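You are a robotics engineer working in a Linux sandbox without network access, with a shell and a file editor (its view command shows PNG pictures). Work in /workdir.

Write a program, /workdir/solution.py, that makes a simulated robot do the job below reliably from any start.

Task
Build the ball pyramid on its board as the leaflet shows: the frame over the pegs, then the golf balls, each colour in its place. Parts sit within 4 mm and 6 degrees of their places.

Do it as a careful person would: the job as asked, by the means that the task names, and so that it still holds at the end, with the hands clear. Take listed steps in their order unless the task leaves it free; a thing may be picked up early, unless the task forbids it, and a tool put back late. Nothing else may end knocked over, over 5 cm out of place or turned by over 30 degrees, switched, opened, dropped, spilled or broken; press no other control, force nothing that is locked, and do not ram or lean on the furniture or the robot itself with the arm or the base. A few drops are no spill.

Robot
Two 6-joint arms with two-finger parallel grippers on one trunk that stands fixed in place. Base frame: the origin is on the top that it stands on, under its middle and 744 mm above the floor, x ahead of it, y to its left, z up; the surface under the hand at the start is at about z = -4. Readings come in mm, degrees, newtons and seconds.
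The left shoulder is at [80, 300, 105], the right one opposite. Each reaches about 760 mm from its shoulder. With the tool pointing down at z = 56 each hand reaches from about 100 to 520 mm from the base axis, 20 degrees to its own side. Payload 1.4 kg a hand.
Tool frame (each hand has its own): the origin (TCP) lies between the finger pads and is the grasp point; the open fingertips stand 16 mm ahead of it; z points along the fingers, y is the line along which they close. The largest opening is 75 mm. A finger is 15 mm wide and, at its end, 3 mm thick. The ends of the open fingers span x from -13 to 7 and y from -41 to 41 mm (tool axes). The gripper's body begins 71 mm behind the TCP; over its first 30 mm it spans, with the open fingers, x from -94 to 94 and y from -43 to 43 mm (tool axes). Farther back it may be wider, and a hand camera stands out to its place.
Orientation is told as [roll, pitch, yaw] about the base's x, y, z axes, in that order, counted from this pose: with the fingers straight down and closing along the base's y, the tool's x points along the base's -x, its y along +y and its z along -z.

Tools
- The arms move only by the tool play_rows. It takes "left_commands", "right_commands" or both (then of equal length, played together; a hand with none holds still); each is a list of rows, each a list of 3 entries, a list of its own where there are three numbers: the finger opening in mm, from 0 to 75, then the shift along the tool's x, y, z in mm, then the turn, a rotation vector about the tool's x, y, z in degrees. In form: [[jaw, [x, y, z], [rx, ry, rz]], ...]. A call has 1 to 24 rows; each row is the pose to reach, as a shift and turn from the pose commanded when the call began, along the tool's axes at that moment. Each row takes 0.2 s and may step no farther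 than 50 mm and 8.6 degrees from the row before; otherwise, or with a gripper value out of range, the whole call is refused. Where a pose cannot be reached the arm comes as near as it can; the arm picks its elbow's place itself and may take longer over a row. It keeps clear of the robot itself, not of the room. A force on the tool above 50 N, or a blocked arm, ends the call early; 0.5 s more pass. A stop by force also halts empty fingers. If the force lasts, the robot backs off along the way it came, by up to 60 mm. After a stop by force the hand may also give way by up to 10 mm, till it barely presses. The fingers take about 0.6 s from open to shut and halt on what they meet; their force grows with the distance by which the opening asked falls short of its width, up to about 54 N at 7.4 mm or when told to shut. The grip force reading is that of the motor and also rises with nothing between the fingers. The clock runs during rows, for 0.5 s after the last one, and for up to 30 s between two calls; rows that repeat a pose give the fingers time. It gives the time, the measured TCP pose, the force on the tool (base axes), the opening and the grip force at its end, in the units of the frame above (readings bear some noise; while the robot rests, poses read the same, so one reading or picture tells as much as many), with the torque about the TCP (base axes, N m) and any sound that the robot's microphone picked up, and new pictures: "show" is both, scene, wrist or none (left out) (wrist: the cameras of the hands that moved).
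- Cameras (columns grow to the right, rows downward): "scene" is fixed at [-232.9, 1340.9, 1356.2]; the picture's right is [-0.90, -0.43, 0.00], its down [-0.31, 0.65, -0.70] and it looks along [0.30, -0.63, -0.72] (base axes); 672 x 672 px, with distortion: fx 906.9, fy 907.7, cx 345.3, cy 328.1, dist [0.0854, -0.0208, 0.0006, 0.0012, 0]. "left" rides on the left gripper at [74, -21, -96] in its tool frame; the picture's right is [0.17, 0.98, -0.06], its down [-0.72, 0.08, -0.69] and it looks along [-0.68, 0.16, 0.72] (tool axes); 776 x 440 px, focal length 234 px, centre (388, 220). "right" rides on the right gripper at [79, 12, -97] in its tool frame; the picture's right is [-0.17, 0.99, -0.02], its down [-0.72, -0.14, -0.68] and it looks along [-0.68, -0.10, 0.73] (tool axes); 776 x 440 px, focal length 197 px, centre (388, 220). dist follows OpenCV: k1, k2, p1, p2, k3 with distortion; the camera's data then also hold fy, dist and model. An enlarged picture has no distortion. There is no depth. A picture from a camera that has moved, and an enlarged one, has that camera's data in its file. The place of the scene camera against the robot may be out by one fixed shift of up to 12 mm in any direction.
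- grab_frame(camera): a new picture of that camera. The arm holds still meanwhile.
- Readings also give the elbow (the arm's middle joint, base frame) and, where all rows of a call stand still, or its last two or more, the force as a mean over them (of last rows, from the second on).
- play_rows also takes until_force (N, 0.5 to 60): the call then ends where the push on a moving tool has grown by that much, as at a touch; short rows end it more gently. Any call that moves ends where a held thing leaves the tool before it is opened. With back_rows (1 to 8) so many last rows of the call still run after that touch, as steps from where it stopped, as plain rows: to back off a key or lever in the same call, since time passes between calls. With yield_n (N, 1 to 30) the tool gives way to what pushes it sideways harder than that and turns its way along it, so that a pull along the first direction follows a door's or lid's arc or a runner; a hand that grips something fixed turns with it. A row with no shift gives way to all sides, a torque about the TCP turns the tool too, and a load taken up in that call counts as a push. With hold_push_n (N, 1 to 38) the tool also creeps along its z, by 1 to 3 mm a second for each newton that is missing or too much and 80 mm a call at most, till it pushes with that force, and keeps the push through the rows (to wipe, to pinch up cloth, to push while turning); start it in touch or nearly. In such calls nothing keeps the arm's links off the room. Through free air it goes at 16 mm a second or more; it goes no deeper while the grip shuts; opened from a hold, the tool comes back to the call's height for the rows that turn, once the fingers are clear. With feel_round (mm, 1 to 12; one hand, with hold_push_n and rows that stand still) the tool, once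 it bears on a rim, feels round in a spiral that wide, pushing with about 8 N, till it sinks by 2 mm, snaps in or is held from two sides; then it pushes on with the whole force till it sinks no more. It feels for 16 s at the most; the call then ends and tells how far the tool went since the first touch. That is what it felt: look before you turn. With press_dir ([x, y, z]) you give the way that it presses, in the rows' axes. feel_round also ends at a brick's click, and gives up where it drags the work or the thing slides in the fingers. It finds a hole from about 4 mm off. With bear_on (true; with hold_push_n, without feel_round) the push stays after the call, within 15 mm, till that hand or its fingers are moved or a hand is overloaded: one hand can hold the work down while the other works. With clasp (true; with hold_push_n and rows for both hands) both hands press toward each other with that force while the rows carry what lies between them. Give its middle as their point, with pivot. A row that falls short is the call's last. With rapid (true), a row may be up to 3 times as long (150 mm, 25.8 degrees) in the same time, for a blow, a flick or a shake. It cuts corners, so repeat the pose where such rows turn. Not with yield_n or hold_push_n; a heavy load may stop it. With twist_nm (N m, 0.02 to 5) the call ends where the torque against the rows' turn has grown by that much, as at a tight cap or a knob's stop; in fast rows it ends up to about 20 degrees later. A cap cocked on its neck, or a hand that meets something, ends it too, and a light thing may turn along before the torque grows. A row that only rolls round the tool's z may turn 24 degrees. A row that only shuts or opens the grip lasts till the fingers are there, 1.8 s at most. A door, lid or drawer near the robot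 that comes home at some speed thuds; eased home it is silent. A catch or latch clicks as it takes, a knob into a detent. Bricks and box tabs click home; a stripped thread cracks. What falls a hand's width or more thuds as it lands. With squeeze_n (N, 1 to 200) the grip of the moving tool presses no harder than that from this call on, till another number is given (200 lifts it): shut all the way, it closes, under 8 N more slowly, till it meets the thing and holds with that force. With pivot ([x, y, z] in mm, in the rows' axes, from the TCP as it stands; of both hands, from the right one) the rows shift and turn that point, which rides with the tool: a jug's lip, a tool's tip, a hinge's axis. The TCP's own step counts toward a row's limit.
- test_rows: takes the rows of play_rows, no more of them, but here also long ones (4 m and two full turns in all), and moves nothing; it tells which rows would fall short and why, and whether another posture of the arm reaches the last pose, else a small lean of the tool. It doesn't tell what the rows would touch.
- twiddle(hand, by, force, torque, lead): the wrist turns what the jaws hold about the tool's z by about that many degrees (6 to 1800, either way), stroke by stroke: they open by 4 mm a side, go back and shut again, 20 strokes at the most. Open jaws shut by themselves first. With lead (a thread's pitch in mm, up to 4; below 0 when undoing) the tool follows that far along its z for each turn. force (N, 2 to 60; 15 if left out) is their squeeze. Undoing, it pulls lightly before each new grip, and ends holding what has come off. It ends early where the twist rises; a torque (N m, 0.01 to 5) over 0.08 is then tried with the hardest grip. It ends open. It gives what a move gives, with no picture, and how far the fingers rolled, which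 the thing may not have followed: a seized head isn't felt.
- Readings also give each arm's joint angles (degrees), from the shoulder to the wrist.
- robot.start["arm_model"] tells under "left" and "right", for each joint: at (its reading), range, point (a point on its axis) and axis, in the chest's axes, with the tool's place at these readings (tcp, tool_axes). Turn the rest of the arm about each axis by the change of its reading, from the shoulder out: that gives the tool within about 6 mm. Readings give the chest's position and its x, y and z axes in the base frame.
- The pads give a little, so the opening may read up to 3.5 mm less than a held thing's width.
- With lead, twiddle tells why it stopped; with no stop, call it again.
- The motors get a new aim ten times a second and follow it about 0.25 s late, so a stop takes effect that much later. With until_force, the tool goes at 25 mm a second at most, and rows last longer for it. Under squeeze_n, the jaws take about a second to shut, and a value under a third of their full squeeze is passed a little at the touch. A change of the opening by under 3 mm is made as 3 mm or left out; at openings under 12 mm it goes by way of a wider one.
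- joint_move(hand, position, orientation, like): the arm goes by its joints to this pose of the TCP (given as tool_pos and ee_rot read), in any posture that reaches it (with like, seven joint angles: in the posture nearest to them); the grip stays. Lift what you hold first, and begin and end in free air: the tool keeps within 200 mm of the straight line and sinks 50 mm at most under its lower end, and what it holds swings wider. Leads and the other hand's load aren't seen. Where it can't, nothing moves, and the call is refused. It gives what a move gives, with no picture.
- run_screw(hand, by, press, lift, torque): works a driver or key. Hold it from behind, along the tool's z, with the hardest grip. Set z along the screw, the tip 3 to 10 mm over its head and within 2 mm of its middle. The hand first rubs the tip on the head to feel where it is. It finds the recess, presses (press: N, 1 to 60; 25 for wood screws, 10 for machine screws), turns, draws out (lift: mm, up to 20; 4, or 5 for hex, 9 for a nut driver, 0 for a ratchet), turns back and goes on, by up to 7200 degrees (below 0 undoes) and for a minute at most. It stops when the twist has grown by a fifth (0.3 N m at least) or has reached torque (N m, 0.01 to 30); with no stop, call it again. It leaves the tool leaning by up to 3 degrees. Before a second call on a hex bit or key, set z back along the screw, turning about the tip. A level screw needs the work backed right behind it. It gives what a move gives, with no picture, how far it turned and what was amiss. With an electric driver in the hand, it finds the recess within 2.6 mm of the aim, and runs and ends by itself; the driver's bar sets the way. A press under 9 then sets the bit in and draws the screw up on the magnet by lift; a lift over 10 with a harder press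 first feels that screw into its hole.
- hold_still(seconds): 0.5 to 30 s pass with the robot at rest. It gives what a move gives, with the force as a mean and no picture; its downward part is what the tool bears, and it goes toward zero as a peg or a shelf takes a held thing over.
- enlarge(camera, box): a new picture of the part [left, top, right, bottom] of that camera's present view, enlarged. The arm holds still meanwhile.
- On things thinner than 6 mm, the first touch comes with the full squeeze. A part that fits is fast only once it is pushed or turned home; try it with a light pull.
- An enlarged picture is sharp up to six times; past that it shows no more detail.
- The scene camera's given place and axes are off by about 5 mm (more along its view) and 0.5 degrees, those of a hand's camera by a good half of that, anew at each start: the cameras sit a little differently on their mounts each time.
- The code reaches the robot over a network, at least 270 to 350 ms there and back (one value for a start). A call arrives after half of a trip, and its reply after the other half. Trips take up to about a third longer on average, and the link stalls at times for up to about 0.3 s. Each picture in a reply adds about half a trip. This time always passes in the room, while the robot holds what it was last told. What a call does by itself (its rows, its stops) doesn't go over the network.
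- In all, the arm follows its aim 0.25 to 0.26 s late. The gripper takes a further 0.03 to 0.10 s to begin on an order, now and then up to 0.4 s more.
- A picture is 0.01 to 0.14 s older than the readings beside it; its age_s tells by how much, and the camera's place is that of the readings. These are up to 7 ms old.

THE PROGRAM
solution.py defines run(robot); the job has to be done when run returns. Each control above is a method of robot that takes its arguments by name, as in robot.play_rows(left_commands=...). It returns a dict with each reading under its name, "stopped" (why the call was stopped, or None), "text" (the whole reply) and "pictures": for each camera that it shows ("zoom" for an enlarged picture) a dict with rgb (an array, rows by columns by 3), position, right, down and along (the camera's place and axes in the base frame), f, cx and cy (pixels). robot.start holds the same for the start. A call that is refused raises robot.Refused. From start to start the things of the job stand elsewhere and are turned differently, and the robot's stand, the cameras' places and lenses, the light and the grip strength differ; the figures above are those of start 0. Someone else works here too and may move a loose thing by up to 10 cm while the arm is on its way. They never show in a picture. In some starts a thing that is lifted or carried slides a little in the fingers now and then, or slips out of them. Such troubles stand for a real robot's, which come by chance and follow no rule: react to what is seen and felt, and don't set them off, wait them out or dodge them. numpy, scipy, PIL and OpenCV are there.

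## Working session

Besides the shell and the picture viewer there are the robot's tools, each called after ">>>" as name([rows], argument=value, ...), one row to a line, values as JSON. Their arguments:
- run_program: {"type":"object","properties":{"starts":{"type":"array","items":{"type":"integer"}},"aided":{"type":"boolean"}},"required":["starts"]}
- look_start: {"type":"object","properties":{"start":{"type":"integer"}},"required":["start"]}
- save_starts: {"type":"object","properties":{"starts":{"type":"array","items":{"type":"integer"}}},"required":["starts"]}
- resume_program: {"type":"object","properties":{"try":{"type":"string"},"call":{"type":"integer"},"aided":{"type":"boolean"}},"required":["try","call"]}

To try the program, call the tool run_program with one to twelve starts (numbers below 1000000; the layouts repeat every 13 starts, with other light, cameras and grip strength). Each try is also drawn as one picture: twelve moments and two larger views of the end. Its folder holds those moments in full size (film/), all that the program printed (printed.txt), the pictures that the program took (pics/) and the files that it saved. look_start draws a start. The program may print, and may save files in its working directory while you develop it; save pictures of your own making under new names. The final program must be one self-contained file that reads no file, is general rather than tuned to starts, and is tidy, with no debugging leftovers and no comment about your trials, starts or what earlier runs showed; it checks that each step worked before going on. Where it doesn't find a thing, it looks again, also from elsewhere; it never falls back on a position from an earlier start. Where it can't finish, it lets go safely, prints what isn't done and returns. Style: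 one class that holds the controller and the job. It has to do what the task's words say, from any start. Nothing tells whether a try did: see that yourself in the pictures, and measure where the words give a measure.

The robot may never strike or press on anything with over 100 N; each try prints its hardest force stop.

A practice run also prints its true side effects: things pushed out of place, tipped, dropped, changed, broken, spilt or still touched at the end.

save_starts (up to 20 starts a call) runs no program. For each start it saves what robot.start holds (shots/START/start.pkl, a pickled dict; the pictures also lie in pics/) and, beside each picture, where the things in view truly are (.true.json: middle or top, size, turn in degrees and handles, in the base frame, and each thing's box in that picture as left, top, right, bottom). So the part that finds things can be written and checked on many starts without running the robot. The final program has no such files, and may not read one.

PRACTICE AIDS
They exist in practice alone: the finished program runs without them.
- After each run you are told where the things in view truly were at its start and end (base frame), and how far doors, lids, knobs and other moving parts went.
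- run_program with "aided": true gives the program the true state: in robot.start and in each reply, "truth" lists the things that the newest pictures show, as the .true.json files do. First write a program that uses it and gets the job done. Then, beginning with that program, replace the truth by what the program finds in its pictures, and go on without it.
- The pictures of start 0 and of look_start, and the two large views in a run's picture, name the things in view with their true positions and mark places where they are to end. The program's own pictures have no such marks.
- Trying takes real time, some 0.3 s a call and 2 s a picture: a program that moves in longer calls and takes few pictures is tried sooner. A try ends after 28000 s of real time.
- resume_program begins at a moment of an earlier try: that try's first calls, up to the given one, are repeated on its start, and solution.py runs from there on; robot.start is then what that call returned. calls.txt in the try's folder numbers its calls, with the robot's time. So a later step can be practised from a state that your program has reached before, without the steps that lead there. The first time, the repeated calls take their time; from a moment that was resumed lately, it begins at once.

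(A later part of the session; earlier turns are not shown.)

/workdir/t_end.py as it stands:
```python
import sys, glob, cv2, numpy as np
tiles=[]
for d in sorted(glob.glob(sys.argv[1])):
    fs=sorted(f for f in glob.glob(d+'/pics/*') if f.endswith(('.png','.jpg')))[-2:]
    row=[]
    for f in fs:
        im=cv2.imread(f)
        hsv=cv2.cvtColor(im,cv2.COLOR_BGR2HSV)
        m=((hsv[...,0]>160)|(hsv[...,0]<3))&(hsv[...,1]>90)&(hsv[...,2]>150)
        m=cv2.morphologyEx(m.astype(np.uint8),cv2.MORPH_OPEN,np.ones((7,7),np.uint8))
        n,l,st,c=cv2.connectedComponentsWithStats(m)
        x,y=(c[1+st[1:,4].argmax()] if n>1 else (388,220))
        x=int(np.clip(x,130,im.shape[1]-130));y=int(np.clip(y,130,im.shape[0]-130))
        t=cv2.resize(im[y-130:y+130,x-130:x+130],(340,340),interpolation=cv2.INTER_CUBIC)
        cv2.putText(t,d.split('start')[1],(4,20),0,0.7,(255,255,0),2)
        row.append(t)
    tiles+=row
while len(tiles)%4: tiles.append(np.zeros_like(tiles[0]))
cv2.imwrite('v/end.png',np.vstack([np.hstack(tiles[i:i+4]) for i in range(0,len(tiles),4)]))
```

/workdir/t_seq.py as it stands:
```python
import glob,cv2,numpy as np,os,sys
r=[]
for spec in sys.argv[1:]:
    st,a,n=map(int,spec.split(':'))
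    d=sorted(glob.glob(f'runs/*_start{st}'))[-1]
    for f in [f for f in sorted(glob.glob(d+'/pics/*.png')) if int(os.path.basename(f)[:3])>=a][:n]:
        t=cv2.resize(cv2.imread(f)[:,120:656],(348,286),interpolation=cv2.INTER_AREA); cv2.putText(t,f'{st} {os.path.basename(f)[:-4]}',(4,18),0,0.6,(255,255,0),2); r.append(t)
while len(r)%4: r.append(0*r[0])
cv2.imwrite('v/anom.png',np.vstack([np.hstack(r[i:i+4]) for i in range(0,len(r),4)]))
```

View /workdir/v/anom.png

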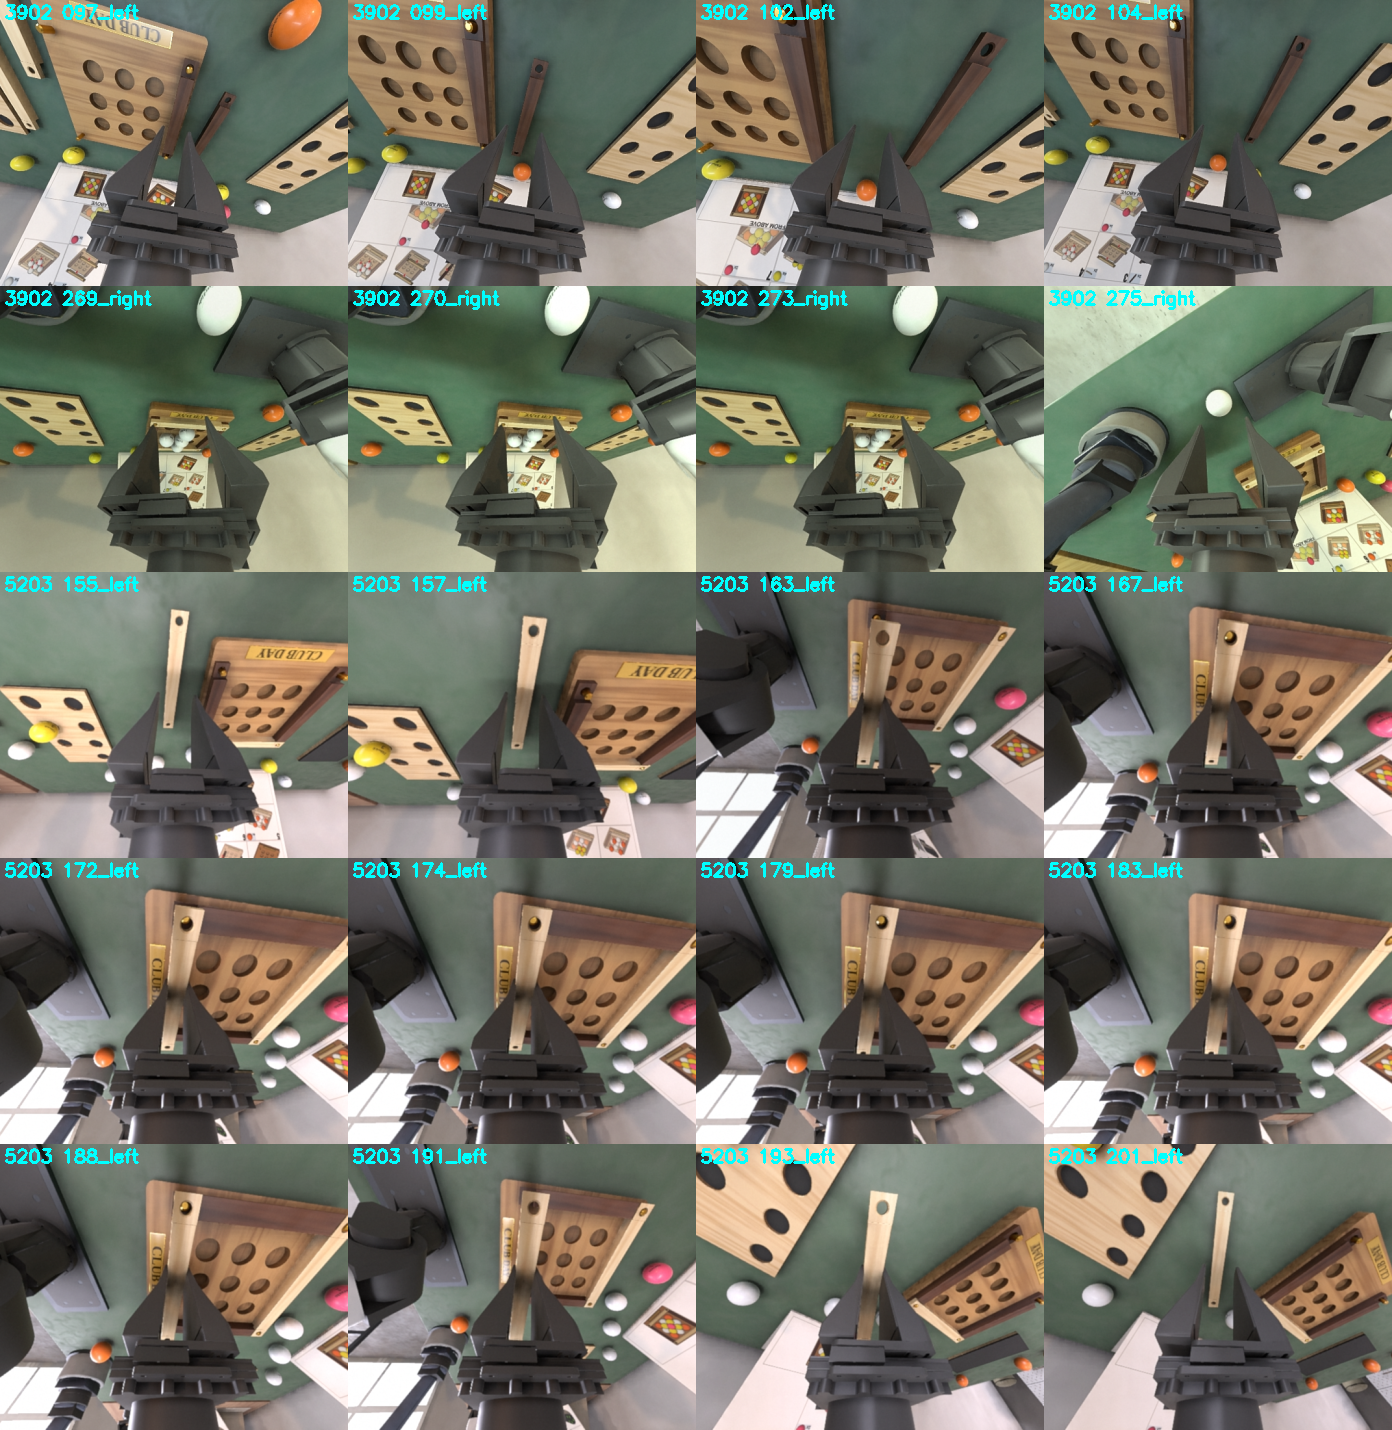

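>>> run_program(starts=[13009,14310,15611,16912,333333,424243,555557,686868,999983])

```text
start 13009: the program ran to its end; ended at 1008 s after 384 calls; force stops 0; side effects: none; picture: runs/032_start13009/film.png
truly, at the start (base frame, mm): pyramid board middle [236.0, -200.0, 17.0], turned -88.0 degrees; dark rail middle [233.0, -56.0, 4.0], turned -6.0 degrees; light rail middle [248.0, -373.0, 4.0], turned 4.0 degrees; dark rail middle [227.0, -2.0, 4.0], turned -9.0 degrees; light rail middle [290.0, -417.0, 4.0], turned 2.0 degrees; orange golf ball middle [68.0, 138.0, 17.0], turned 50.0 degrees; white golf ball middle [425.0, -266.0, 17.0], turned 153.0 degrees; orange golf ball middle [241.0, 298.0, 17.0], turned -104.0 degrees; white golf ball middle [549.0, -447.0, 17.0], turned -1.0 degrees; white golf ball middle [-1.0, -185.0, 17.0], turned 55.0 degrees; white golf ball middle [100.0, -533.0, 17.0], turned -91.0 degrees; orange golf ball middle [528.0, 142.0, 17.0], turned -125.0 degrees; white golf ball middle [431.0, -399.0, 17.0], turned -80.0 degrees; orange golf ball middle [339.0, -649.0, 17.0], turned -62.0 degrees; yellow golf ball middle [391.0, -4.0, 17.0], turned -51.0 degrees; yellow golf ball middle [209.0, -669.0, 17.0], turned 20.0 degrees
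truly, at the end (base frame, mm): pyramid board middle [237.0, -200.0, 17.0], turned -88.0 degrees; dark rail middle [250.0, -289.0, 26.0], turned -178.0 degrees; light rail middle [165.0, -203.0, 26.0], turned 92.0 degrees; dark rail middle [245.0, -110.0, 26.0], turned -178.0 degrees; light rail middle [331.0, -197.0, 26.0], turned 92.0 degrees; orange golf ball middle [201.0, -156.0, 33.0], turned 77.0 degrees; white golf ball middle [249.0, -245.0, 33.0], turned 80.0 degrees; orange golf ball middle [292.0, -153.0, 33.0], turned -168.0 degrees; white golf ball middle [248.0, -200.0, 33.0], turned 105.0 degrees; white golf ball middle [247.0, -154.0, 33.0], turned -56.0 degrees; white golf ball middle [293.0, -199.0, 33.0], turned 0.0 degrees; orange golf ball middle [204.0, -247.0, 33.0], turned 160.0 degrees; white golf ball middle [202.0, -201.0, 33.0], turned -37.0 degrees; orange golf ball middle [295.0, -244.0, 33.0], turned -49.0 degrees; yellow golf ball middle [271.0, -222.0, 60.0], turned -86.0 degrees; yellow golf ball middle [226.0, -223.0, 60.0], turned 96.0 degrees
The pyramid is built.

start 14310: the program ran to its end; ended at 1003 s after 397 calls; force stops 0; side effects: none; picture: runs/032_start14310/film.png
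truly, at the start (base frame, mm): pyramid board middle [275.0, 206.0, 17.0], turned -83.0 degrees; dark rail middle [326.0, 44.0, 5.0], turned -23.0 degrees; light rail middle [273.0, 357.0, 5.0], turned -8.0 degrees; dark rail middle [281.0, 402.0, 5.0], turned -10.0 degrees; light rail middle [313.0, -35.0, 5.0], turned -11.0 degrees; orange golf ball middle [330.0, 653.0, 18.0], turned 153.0 degrees; white golf ball middle [92.0, -11.0, 18.0], turned -139.0 degrees; orange golf ball middle [470.0, 384.0, 18.0], turned 156.0 degrees; white golf ball middle [494.0, -263.0, 18.0], turned 97.0 degrees; white golf ball middle [485.0, 265.0, 18.0], turned -157.0 degrees; white golf ball middle [527.0, -68.0, 18.0], turned -9.0 degrees; orange golf ball middle [511.0, 655.0, 18.0], turned 149.0 degrees; white golf ball middle [543.0, -133.0, 18.0], turned -76.0 degrees; orange golf ball middle [296.0, -246.0, 18.0], turned -161.0 degrees; yellow golf ball middle [165.0, 451.0, 18.0], turned 123.0 degrees; yellow golf ball middle [39.0, -126.0, 18.0], turned 15.0 degrees
truly, at the end (base frame, mm): pyramid board middle [275.0, 206.0, 17.0], turned -83.0 degrees; dark rail middle [294.0, 123.0, 26.0], turned 7.0 degrees; light rail middle [362.0, 216.0, 26.0], turned 96.0 degrees; dark rail middle [275.0, 292.0, 26.0], turned 7.0 degrees; light rail middle [207.0, 199.0, 26.0], turned -83.0 degrees; orange golf ball middle [323.0, 255.0, 33.0], turned 153.0 degrees; white golf ball middle [328.0, 213.0, 33.0], turned -95.0 degrees; orange golf ball middle [237.0, 245.0, 33.0], turned -168.0 degrees; white golf ball middle [242.0, 202.0, 33.0], turned -142.0 degrees; white golf ball middle [290.0, 165.0, 33.0], turned 117.0 degrees; orange golf ball middle [333.0, 170.0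, 33.0], turned 128.0 degrees; white golf ball middle [280.0, 250.0, 33.0], turned -24.0 degrees; orange golf ball middle [247.0, 160.0, 33.0], turned -167.0 degrees; yellow golf ball middle [261.0, 226.0, 59.0], turned 95.0 degrees; yellow golf ball middle [304.0, 231.0, 59.0], turned 35.0 degrees; yellow golf ball middle [266.0, 184.0, 59.0], turned -42.0 degrees
The pyramid is built.

start 15611: the program ran to its end; ended at 1049 s after 399 calls; force stops 0; side effects: none; picture: runs/032_start15611/film.png
truly, at the start (base frame, mm): pyramid board middle [342.0, -273.0, 16.0], turned -90.0 degrees; dark rail middle [327.0, -95.0, 4.0], turned 12.0 degrees; light rail middle [367.0, -419.0, 4.0], turned 9.0 degrees; dark rail middle [323.0, -21.0, 4.0], turned 7.0 degrees; light rail middle [361.0, -463.0, 4.0], turned 7.0 degrees; orange golf ball middle [254.0, 252.0, 16.0], turned 49.0 degrees; white golf ball middle [512.0, -241.0, 16.0], turned 115.0 degrees; orange golf ball middle [266.0, 186.0, 16.0], turned -90.0 degrees; white golf ball middle [178.0, -89.0, 16.0], turned -169.0 degrees; white golf ball middle [98.0, -447.0, 16.0], turned 66.0 degrees; orange golf ball middle [501.0, -16.0, 16.0], turned -173.0 degrees; white golf ball middle [331.0, -613.0, 21.0], turned -88.0 degrees; orange golf ball middle [528.0, -349.0, 16.0], turned 149.0 degrees; yellow golf ball middle [609.0, 56.0, 16.0], turned 12.0 degrees; yellow golf ball middle [654.0, -633.0, 16.0], turned -119.0 degrees; yellow golf ball middle [397.0, 207.0, 16.0], turned -78.0 degrees
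truly, at the end (base frame, mm): pyramid board middle [341.0, -273.0, 16.0], turned -90.0 degrees; dark rail middle [351.0, -189.0, 24.0], turned 0.0 degrees; light rail middle [273.0, -274.0, 24.0], turned 90.0 degrees; dark rail middle [351.0, -357.0, 24.0], turned 0.0 degrees; light rail middle [429.0, -273.0, 24.0], turned 90.0 degrees; orange golf ball middle [393.0, -230.0, 31.0], turned 9.0 degrees; white golf ball middle [351.0, -316.0, 31.0], turned 36.0 degrees; orange golf ball middle [394.0, -316.0, 31.0], turned 166.0 degrees; white golf ball middle [308.0, -273.0, 31.0], turned -174.0 degrees; white golf ball middle [350.0, -230.0, 31.0], turned -158.0 degrees; white golf ball middle [394.0, -273.0, 31.0], turned -177.0 degrees; orange golf ball middle [308.0, -316.0, 31.0], turned 118.0 degrees; white golf ball middle [351.0, -273.0, 31.0], turned -34.0 degrees; orange golf ball middle [308.0, -231.0, 31.0], turned -169.0 degrees; yellow golf ball middle [329.0, -252.0, 57.0], turned -58.0 degrees; yellow golf ball middle [329.0, -295.0, 57.0], turned -69.0 degrees
The pyramid is built.

start 16912: the program ran to its end; ended at 972 s after 382 calls; force stops 0; side effects: none; picture: runs/032_start16912/film.png
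truly, at the start (base frame, mm): pyramid board middle [263.0, 290.0, 14.0], turned -82.0 degrees; dark rail middle [241.0, 449.0, 2.0], turned -5.0 degrees; light rail middle [228.0, 100.0, 2.0], turned 175.0 degrees; dark rail middle [283.0, 485.0, 2.0], turned -7.0 degrees; light rail middle [249.0, 30.0, 2.0], turned 7.0 degrees; white golf ball middle [317.0, -34.0, 20.0], turned -3.0 degrees; orange golf ball middle [27.0, 705.0, 15.0], turned 171.0 degrees; white golf ball middle [441.0, 158.0, 15.0], turned -163.0 degrees; white golf ball middle [436.0, 440.0, 15.0], turned -14.0 degrees; white golf ball middle [146.0, -123.0, 15.0], turned 13.0 degrees; orange golf ball middle [556.0, 573.0, 15.0], turned 94.0 degrees; white golf ball middle [476.0, -195.0, 15.0], turned -157.0 degrees; orange golf ball middle [464.0, 74.0, 15.0], turned -130.0 degrees; yellow golf ball middle [468.0, 530.0, 15.0], turned -68.0 degrees; yellow golf ball middle [314.0, -222.0, 15.0], turned 145.0 degrees; yellow golf ball middle [67.0, 540.0, 15.0], turned 124.0 degrees
truly, at the end (base frame, mm): pyramid board middle [263.0, 289.0, 14.0], turned -82.0 degrees; dark rail middle [285.0, 202.0, 23.0], turned 8.0 degrees; light rail middle [355.0, 303.0, 23.0], turned 98.0 degrees; dark rail middle [261.0, 379.0, 23.0], turned 8.0 degrees; light rail middle [192.0, 279.0, 23.0], turned -82.0 degrees; orange golf ball middle [235.0, 240.0, 30.0], turned 119.0 degrees; white golf ball middle [228.0, 285.0, 30.0], turned 67.0 degrees; orange golf ball middle [324.0, 252.0, 30.0], turned 58.0 degrees; white golf ball middle [267.0, 336.0, 30.0], turned -70.0 degrees; white golf ball middle [280.0, 246.0, 30.0], turned -92.0 degrees; white golf ball middle [318.0, 297.0, 30.0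], turned 91.0 degrees; orange golf ball middle [312.0, 342.0, 30.0], turned 112.0 degrees; white golf ball middle [273.0, 291.0, 30.0], turned -105.0 degrees; orange golf ball middle [222.0, 330.0, 30.0], turned -54.0 degrees; yellow golf ball middle [248.0, 310.0, 58.0], turned -49.0 degrees; yellow golf ball middle [293.0, 316.0, 58.0], turned -134.0 degrees
The pyramid is built.

start 333333: the program ran to its end; ended at 1227 s after 508 calls; force stops 0; side effects: none; picture: runs/032_start333333/film.png
truly, at the start (base frame, mm): pyramid board middle [297.0, 189.0, 16.0], turned 169.0 degrees; dark rail middle [469.0, 142.0, 4.0], turned -84.0 degrees; light rail middle [345.0, 0.0, 4.0], turned 1.0 degrees; dark rail middle [311.0, -52.0, 4.0], turned 170.0 degrees; light rail middle [292.0, 371.0, 4.0], turned 160.0 degrees; orange golf ball middle [566.0, 547.0, 17.0], turned -34.0 degrees; white golf ball middle [179.0, -296.0, 17.0], turned -164.0 degrees; orange golf ball middle [494.0, 323.0, 17.0], turned 51.0 degrees; white golf ball middle [250.0, -288.0, 17.0], turned -90.0 degrees; white golf ball middle [368.0, 518.0, 22.0], turned 167.0 degrees; white golf ball middle [260.0, -199.0, 22.0], turned -177.0 degrees; orange golf ball middle [227.0, 660.0, 17.0], turned 69.0 degrees; white golf ball middle [268.0, -124.0, 22.0], turned -33.0 degrees; orange golf ball middle [520.0, -112.0, 17.0], turned 112.0 degrees; yellow golf ball middle [500.0, 639.0, 17.0], turned -20.0 degrees; yellow golf ball middle [133.0, -62.0, 17.0], turned 30.0 degrees
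truly, at the end (base frame, mm): pyramid board middle [298.0, 190.0, 16.0], turned 169.0 degrees; dark rail middle [385.0, 163.0, 25.0], turned -101.0 degrees; light rail middle [280.0, 98.0, 26.0], turned -11.0 degrees; dark rail middle [207.0, 197.0, 25.0], turned 79.0 degrees; light rail middle [311.0, 261.0, 26.0], turned 169.0 degrees; orange golf ball middle [332.0, 126.0, 33.0], turned 153.0 degrees; white golf ball middle [296.0, 179.0, 33.0], turned -67.0 degrees; orange golf ball middle [259.0, 233.0, 33.0], turned 63.0 degrees; white golf ball middle [287.0, 134.0, 33.0], turned -13.0 degrees; white golf ball middle [341.0, 171.0, 33.0], turned 122.0 degrees; white golf ball middle [251.0, 188.0, 33.0], turned -131.0 degrees; orange golf ball middle [350.0, 216.0, 33.0], turned 46.0 degrees; white golf ball middle [305.0, 224.0, 33.0], turned 29.0 degrees; orange golf ball middle [242.0, 143.0, 33.0], turned -134.0 degrees; yellow golf ball middle [323.0, 198.0, 60.0], turned 27.0 degrees; yellow golf ball middle [314.0, 153.0, 60.0], turned 48.0 degrees
The pyramid is built.

start 424243: the program ran to its end; ended at 1172 s after 437 calls; force stops 0; side effects: none; picture: runs/032_start424243/film.png
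truly, at the start (base frame, mm): pyramid board middle [345.0, -126.0, 16.0], turned -85.0 degrees; dark rail middle [109.0, -126.0, 4.0], turned -88.0 degrees; light rail middle [452.0, -319.0, 4.0], turned 173.0 degrees; dark rail middle [286.0, 88.0, 4.0], turned 6.0 degrees; light rail middle [285.0, 37.0, 4.0], turned 179.0 degrees; orange golf ball middle [264.0, 328.0, 17.0], turned -173.0 degrees; white golf ball middle [113.0, -443.0, 17.0], turned -76.0 degrees; orange golf ball middle [377.0, 176.0, 22.0], turned -174.0 degrees; white golf ball middle [269.0, -610.0, 17.0], turned -178.0 degrees; white golf ball middle [103.0, 15.0, 17.0], turned -145.0 degrees; white golf ball middle [633.0, -381.0, 17.0], turned -92.0 degrees; orange golf ball middle [398.0, 390.0, 17.0], turned -25.0 degrees; white golf ball middle [487.0, -559.0, 17.0], turned 0.0 degrees; orange golf ball middle [514.0, -232.0, 17.0], turned 90.0 degrees; yellow golf ball middle [71.0, 161.0, 17.0], turned 84.0 degrees; yellow golf ball middle [322.0, -280.0, 17.0], turned -84.0 degrees
truly, at the end (base frame, mm): pyramid board middle [345.0, -126.0, 16.0], turned -85.0 degrees; dark rail middle [347.0, -37.0, 25.0], turned 5.0 degrees; light rail middle [274.0, -132.0, 26.0], turned -85.0 degrees; dark rail middle [362.0, -213.0, 25.0], turned 5.0 degrees; light rail middle [437.0, -119.0, 26.0], turned -85.0 degrees; orange golf ball middle [307.0, -84.0, 33.0], turned 174.0 degrees; white golf ball middle [400.0, -121.0, 33.0], turned 28.0 degrees; orange golf ball middle [314.0, -174.0, 33.0], turned 57.0 degrees; white golf ball middle [355.0, -125.0, 33.0], turned -90.0 degrees; white golf ball middle [359.0, -170.0, 33.0], turned -136.0 degrees; white golf ball middle [352.0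, -80.0, 33.0], turned -17.0 degrees; orange golf ball middle [396.0, -76.0, 33.0], turned 7.0 degrees; white golf ball middle [310.0, -129.0, 33.0], turned 111.0 degrees; orange golf ball middle [404.0, -166.0, 33.0], turned 42.0 degrees; yellow golf ball middle [380.0, -146.0, 60.0], turned -11.0 degrees; yellow golf ball middle [331.0, -104.0, 60.0], turned -37.0 degrees
The pyramid is built.

start 555557: the program ran to its end; ended at 1019 s after 392 calls; force stops 0; side effects: none; picture: runs/032_start555557/film.png
truly, at the start (base frame, mm): pyramid board middle [298.0, 186.0, 12.0], turned -94.0 degrees; dark rail middle [348.0, 336.0, 0.0], turned -9.0 degrees; light rail middle [192.0, 49.0, 0.0], turned -3.0 degrees; dark rail middle [284.0, 441.0, 0.0], turned -4.0 degrees; light rail middle [301.0, -13.0, 0.0], turned -4.0 degrees; orange golf ball middle [473.0, 338.0, 13.0], turned 32.0 degrees; white golf ball middle [134.0, -38.0, 13.0], turned -19.0 degrees; orange golf ball middle [179.0, 376.0, 13.0], turned 8.0 degrees; white golf ball middle [26.0, 153.0, 13.0], turned -29.0 degrees; white golf ball middle [555.0, 582.0, 13.0], turned -3.0 degrees; white golf ball middle [246.0, -262.0, 13.0], turned 145.0 degrees; orange golf ball middle [332.0, 696.0, 13.0], turned 152.0 degrees; white golf ball middle [325.0, -143.0, 18.0], turned -80.0 degrees; orange golf ball middle [420.0, -265.0, 13.0], turned 3.0 degrees; yellow golf ball middle [151.0, 491.0, 13.0], turned 139.0 degrees; yellow golf ball middle [518.0, -105.0, 13.0], turned 57.0 degrees
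truly, at the end (base frame, mm): pyramid board middle [295.0, 187.0, 12.0], turned -95.0 degrees; dark rail middle [298.0, 100.0, 21.0], turned -5.0 degrees; light rail middle [385.0, 180.0, 21.0], turned 85.0 degrees; dark rail middle [313.0, 272.0, 21.0], turned -5.0 degrees; light rail middle [227.0, 192.0, 21.0], turned 85.0 degrees; orange golf ball middle [266.0, 233.0, 28.0], turned 62.0 degrees; white golf ball middle [349.0, 182.0, 28.0], turned 44.0 degrees; orange golf ball middle [353.0, 226.0, 28.0], turned -35.0 degrees; white golf ball middle [309.0, 230.0, 28.0], turned 169.0 degrees; white golf ball middle [306.0, 186.0, 28.0], turned -65.0 degrees; white golf ball middle [302.0, 142.0, 28.0], turned -145.0 degrees; orange golf ball middle [346.0, 139.0, 28.0], turned 43.0 degrees; white golf ball middle [262.0, 189.0, 28.0], turned -50.0 degrees; orange golf ball middle [258.0, 146.0, 28.0], turned -51.0 degrees; yellow golf ball middle [329.0, 206.0, 54.0], turned 62.0 degrees; yellow golf ball middle [282.0, 166.0, 54.0], turned 142.0 degrees
The pyramid is built.

start 686868: the program ran to its end; ended at 1052 s after 412 calls; force stops 0; side effects: none; picture: runs/032_start686868/film.png
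truly, at the start (base frame, mm): pyramid board middle [297.0, 189.0, 16.0], turned 169.0 degrees; dark rail middle [469.0, 142.0, 4.0], turned -84.0 degrees; light rail middle [345.0, 0.0, 4.0], turned 1.0 degrees; dark rail middle [311.0, -52.0, 4.0], turned 170.0 degrees; light rail middle [292.0, 371.0, 4.0], turned 160.0 degrees; orange golf ball middle [566.0, 547.0, 17.0], turned -34.0 degrees; white golf ball middle [179.0, -296.0, 17.0], turned -164.0 degrees; orange golf ball middle [494.0, 323.0, 17.0], turned 51.0 degrees; white golf ball middle [250.0, -288.0, 17.0], turned -90.0 degrees; white golf ball middle [368.0, 518.0, 22.0], turned 167.0 degrees; white golf ball middle [260.0, -199.0, 22.0], turned -177.0 degrees; orange golf ball middle [227.0, 660.0, 17.0], turned 69.0 degrees; white golf ball middle [268.0, -124.0, 22.0], turned -33.0 degrees; orange golf ball middle [520.0, -112.0, 17.0], turned 112.0 degrees; yellow golf ball middle [500.0, 639.0, 17.0], turned -20.0 degrees; yellow golf ball middle [133.0, -62.0, 17.0], turned 30.0 degrees
truly, at the end (base frame, mm): pyramid board middle [297.0, 190.0, 16.0], turned 169.0 degrees; dark rail middle [206.0, 196.0, 25.0], turned -101.0 degrees; light rail middle [311.0, 261.0, 26.0], turned -11.0 degrees; dark rail middle [384.0, 162.0, 25.0], turned 79.0 degrees; light rail middle [279.0, 97.0, 26.0], turned 169.0 degrees; orange golf ball middle [349.0, 216.0, 33.0], turned -37.0 degrees; white golf ball middle [295.0, 179.0, 33.0], turned -74.0 degrees; orange golf ball middle [259.0, 233.0, 33.0], turned 82.0 degrees; white golf ball middle [286.0, 134.0, 33.0], turned -10.0 degrees; white golf ball middle [340.0, 171.0, 33.0], turned 109.0 degrees; white golf ball middle [250.0, 188.0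, 33.0], turned -134.0 degrees; orange golf ball middle [331.0, 125.0, 33.0], turned -25.0 degrees; white golf ball middle [304.0, 224.0, 33.0], turned -10.0 degrees; orange golf ball middle [241.0, 143.0, 33.0], turned 172.0 degrees; yellow golf ball middle [322.0, 197.0, 60.0], turned -73.0 degrees; yellow golf ball middle [313.0, 152.0, 60.0], turned 48.0 degrees
The pyramid is built.

start 999983: the program ran to its end; ended at 1062 s after 402 calls; force stops 0; side effects: none; picture: runs/032_start999983/film.png
truly, at the start (base frame, mm): pyramid board middle [275.0, 206.0, 17.0], turned -83.0 degrees; dark rail middle [326.0, 44.0, 5.0], turned -23.0 degrees; light rail middle [273.0, 357.0, 5.0], turned -8.0 degrees; dark rail middle [281.0, 402.0, 5.0], turned -10.0 degrees; light rail middle [313.0, -35.0, 5.0], turned -11.0 degrees; orange golf ball middle [330.0, 653.0, 18.0], turned 153.0 degrees; white golf ball middle [92.0, -11.0, 18.0], turned -139.0 degrees; orange golf ball middle [470.0, 384.0, 18.0], turned 156.0 degrees; white golf ball middle [494.0, -263.0, 18.0], turned 97.0 degrees; white golf ball middle [485.0, 265.0, 18.0], turned -157.0 degrees; white golf ball middle [527.0, -68.0, 18.0], turned -9.0 degrees; orange golf ball middle [511.0, 655.0, 18.0], turned 149.0 degrees; white golf ball middle [543.0, -133.0, 18.0], turned -76.0 degrees; orange golf ball middle [296.0, -246.0, 18.0], turned -161.0 degrees; yellow golf ball middle [165.0, 451.0, 18.0], turned 123.0 degrees; yellow golf ball middle [39.0, -126.0, 18.0], turned 15.0 degrees
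truly, at the end (base frame, mm): pyramid board middle [273.0, 205.0, 17.0], turned -83.0 degrees; dark rail middle [294.0, 122.0, 26.0], turned 7.0 degrees; light rail middle [362.0, 215.0, 26.0], turned 97.0 degrees; dark rail middle [273.0, 291.0, 26.0], turned 7.0 degrees; light rail middle [206.0, 197.0, 26.0], turned -83.0 degrees; orange golf ball middle [236.0, 244.0, 33.0], turned 153.0 degrees; white golf ball middle [327.0, 212.0, 33.0], turned -31.0 degrees; orange golf ball middle [246.0, 158.0, 33.0], turned 15.0 degrees; white golf ball middle [284.0, 206.0, 33.0], turned 156.0 degrees; white golf ball middle [241.0, 201.0, 33.0], turned -149.0 degrees; white golf ball middle [289.0, 164.0, 33.0], turned 111.0 degrees; orange golf ball middle [332.0, 169.0, 33.0], turned 70.0 degrees; orange golf ball middle [321.0, 254.0, 33.0], turned -45.0 degrees; yellow golf ball middle [303.0, 230.0, 59.0], turned 98.0 degrees; yellow golf ball middle [308.0, 188.0, 59.0], turned 25.0 degrees; yellow golf ball middle [260.0, 225.0, 59.0], turned -32.0 degrees
The pyramid is built.
```

```bash
cd /workdir; python3 t_end.py 'runs/032_*'; python3 t_trace.py 'runs/032_*' | cut -c1-420
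```

```text
13009 P3 P5@104 P3 P3 V@180 h@182 P3 P3 P3 P3 P3 P3 P3 P3 P3 P3 P3 P3 P3 P3 VV
14310 P3 P3 VV P3 P4 V@174 P3 P3 P4 P3 P3 P3 P5@291 P3 P4 P3 P3 P3 P3 P3 VV
15611 P3 h@98 r@101 h@105 P3 h@133 V@136 P3 h@160 r@162 h@167 B@169 P4 V@196 P3 P3 P4 P3 P3 P3 P3 P3 P3 P3 P3 P4 P3 P3 VV
16912 P3 P3 V@124 h@126 P3 P5@152 V@180 P3 P4 P3 P3 P3 P3 P3 P4 P4 P4 P3 P3 P3 P3 VV
333333 P3 P3 V@123 B@127 P3 P4 V@177 h@179 h@182 P3 P3 P4 P3 P3 P3 h@318 r@323 h@328 P3 P3 P6@376 h@412 r@416 h@421 h@424 r@428 h@433 h@435 r@439 h@444 P3 P3 P3 P3 P3 VV
424243 P3 P3 V@125 B@127 P3 P1 h@164 h@172 B@174 B@176 P3 VV P3 P3 P4 P3 P3 P4 P4 P3 relay@358 P3 P3 P3 P3 P3 P3 VV
555557 P3 P3 V@123 B@126 P3 P3 VV P3 P4 P3 P4 h@255 P3 P4 P4 P3 P3 P3 P3 P3 P3 P3 VV
686868 P3 P3 V@119 B@122 P3 P3 VV h@176 r@178 h@181 P3 P3 P3 P3 P3 P3 P3 P4 P3 P3 P4 P4 P3 P3 VV
999983 P3 P4 VV P3 P3 VV P3 P3 P3 h@240 r@242 h@244 P3 P3 P3 P3 P4 P3 P3 P4 P4 P3 P3 h@445 V@448
```

View /workdir/v/end.png

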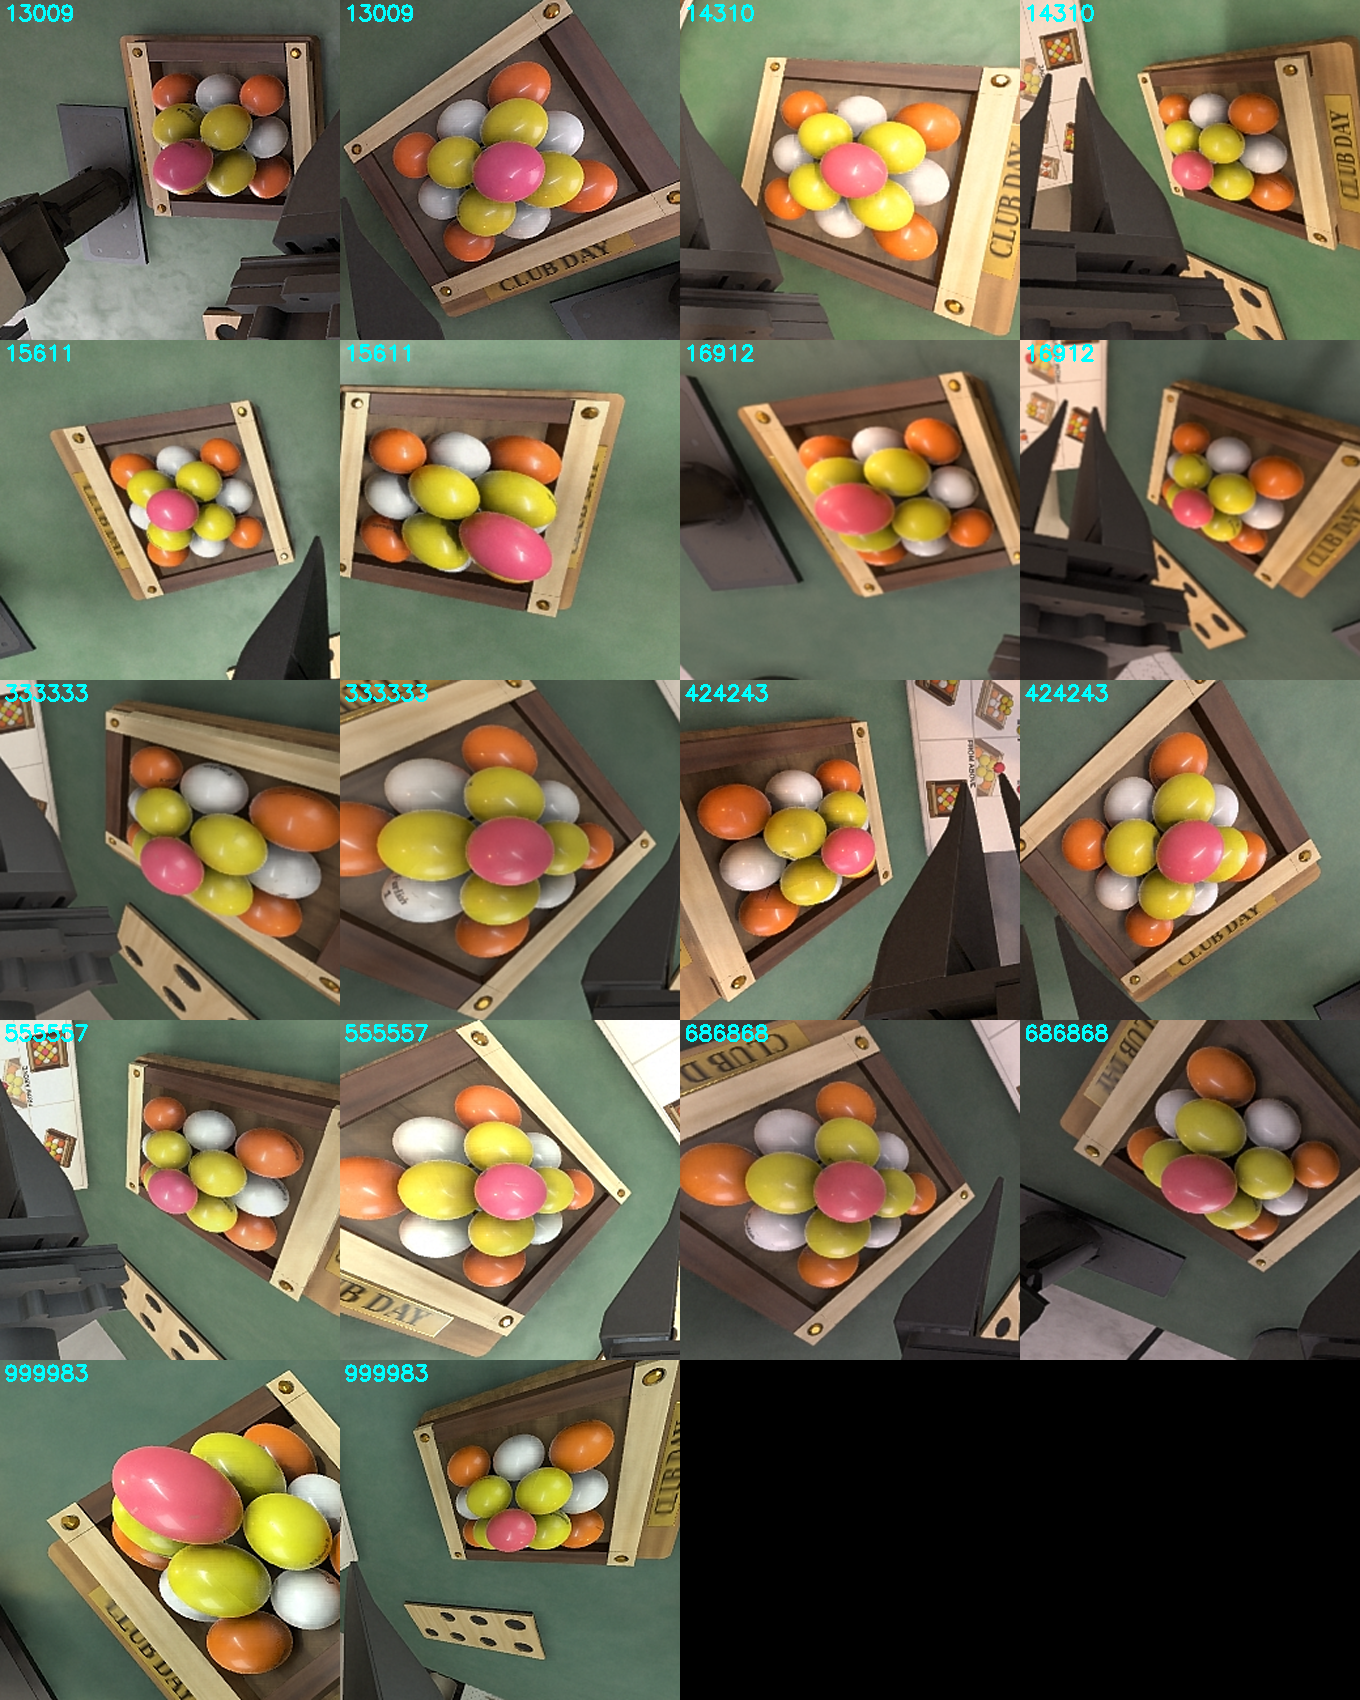

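```bash
cd /workdir; python3 t_seq.py 15611:98:4 15611:160:4 333333:318:4 333333:412:8 333333:444:4 && cp v/anom.png v/anom1.png && python3 t_seq.py 424243:150:8 686868:176:4 999983:240:4 555557:253:4; ls runs/032_start15611; head -5 runs/032_start15611/calls.txt; grep -il "left the tool\|thud" runs/03[12]*/calls.txt
```

```text
calls.txt
film
film.png
pics
printed.txt
solution.py
1 3.1 s play_rows
2 7.2 s play_rows
3 11.2 s play_rows
4 12.2 s play_rows
5 14.8 s play_rows
```

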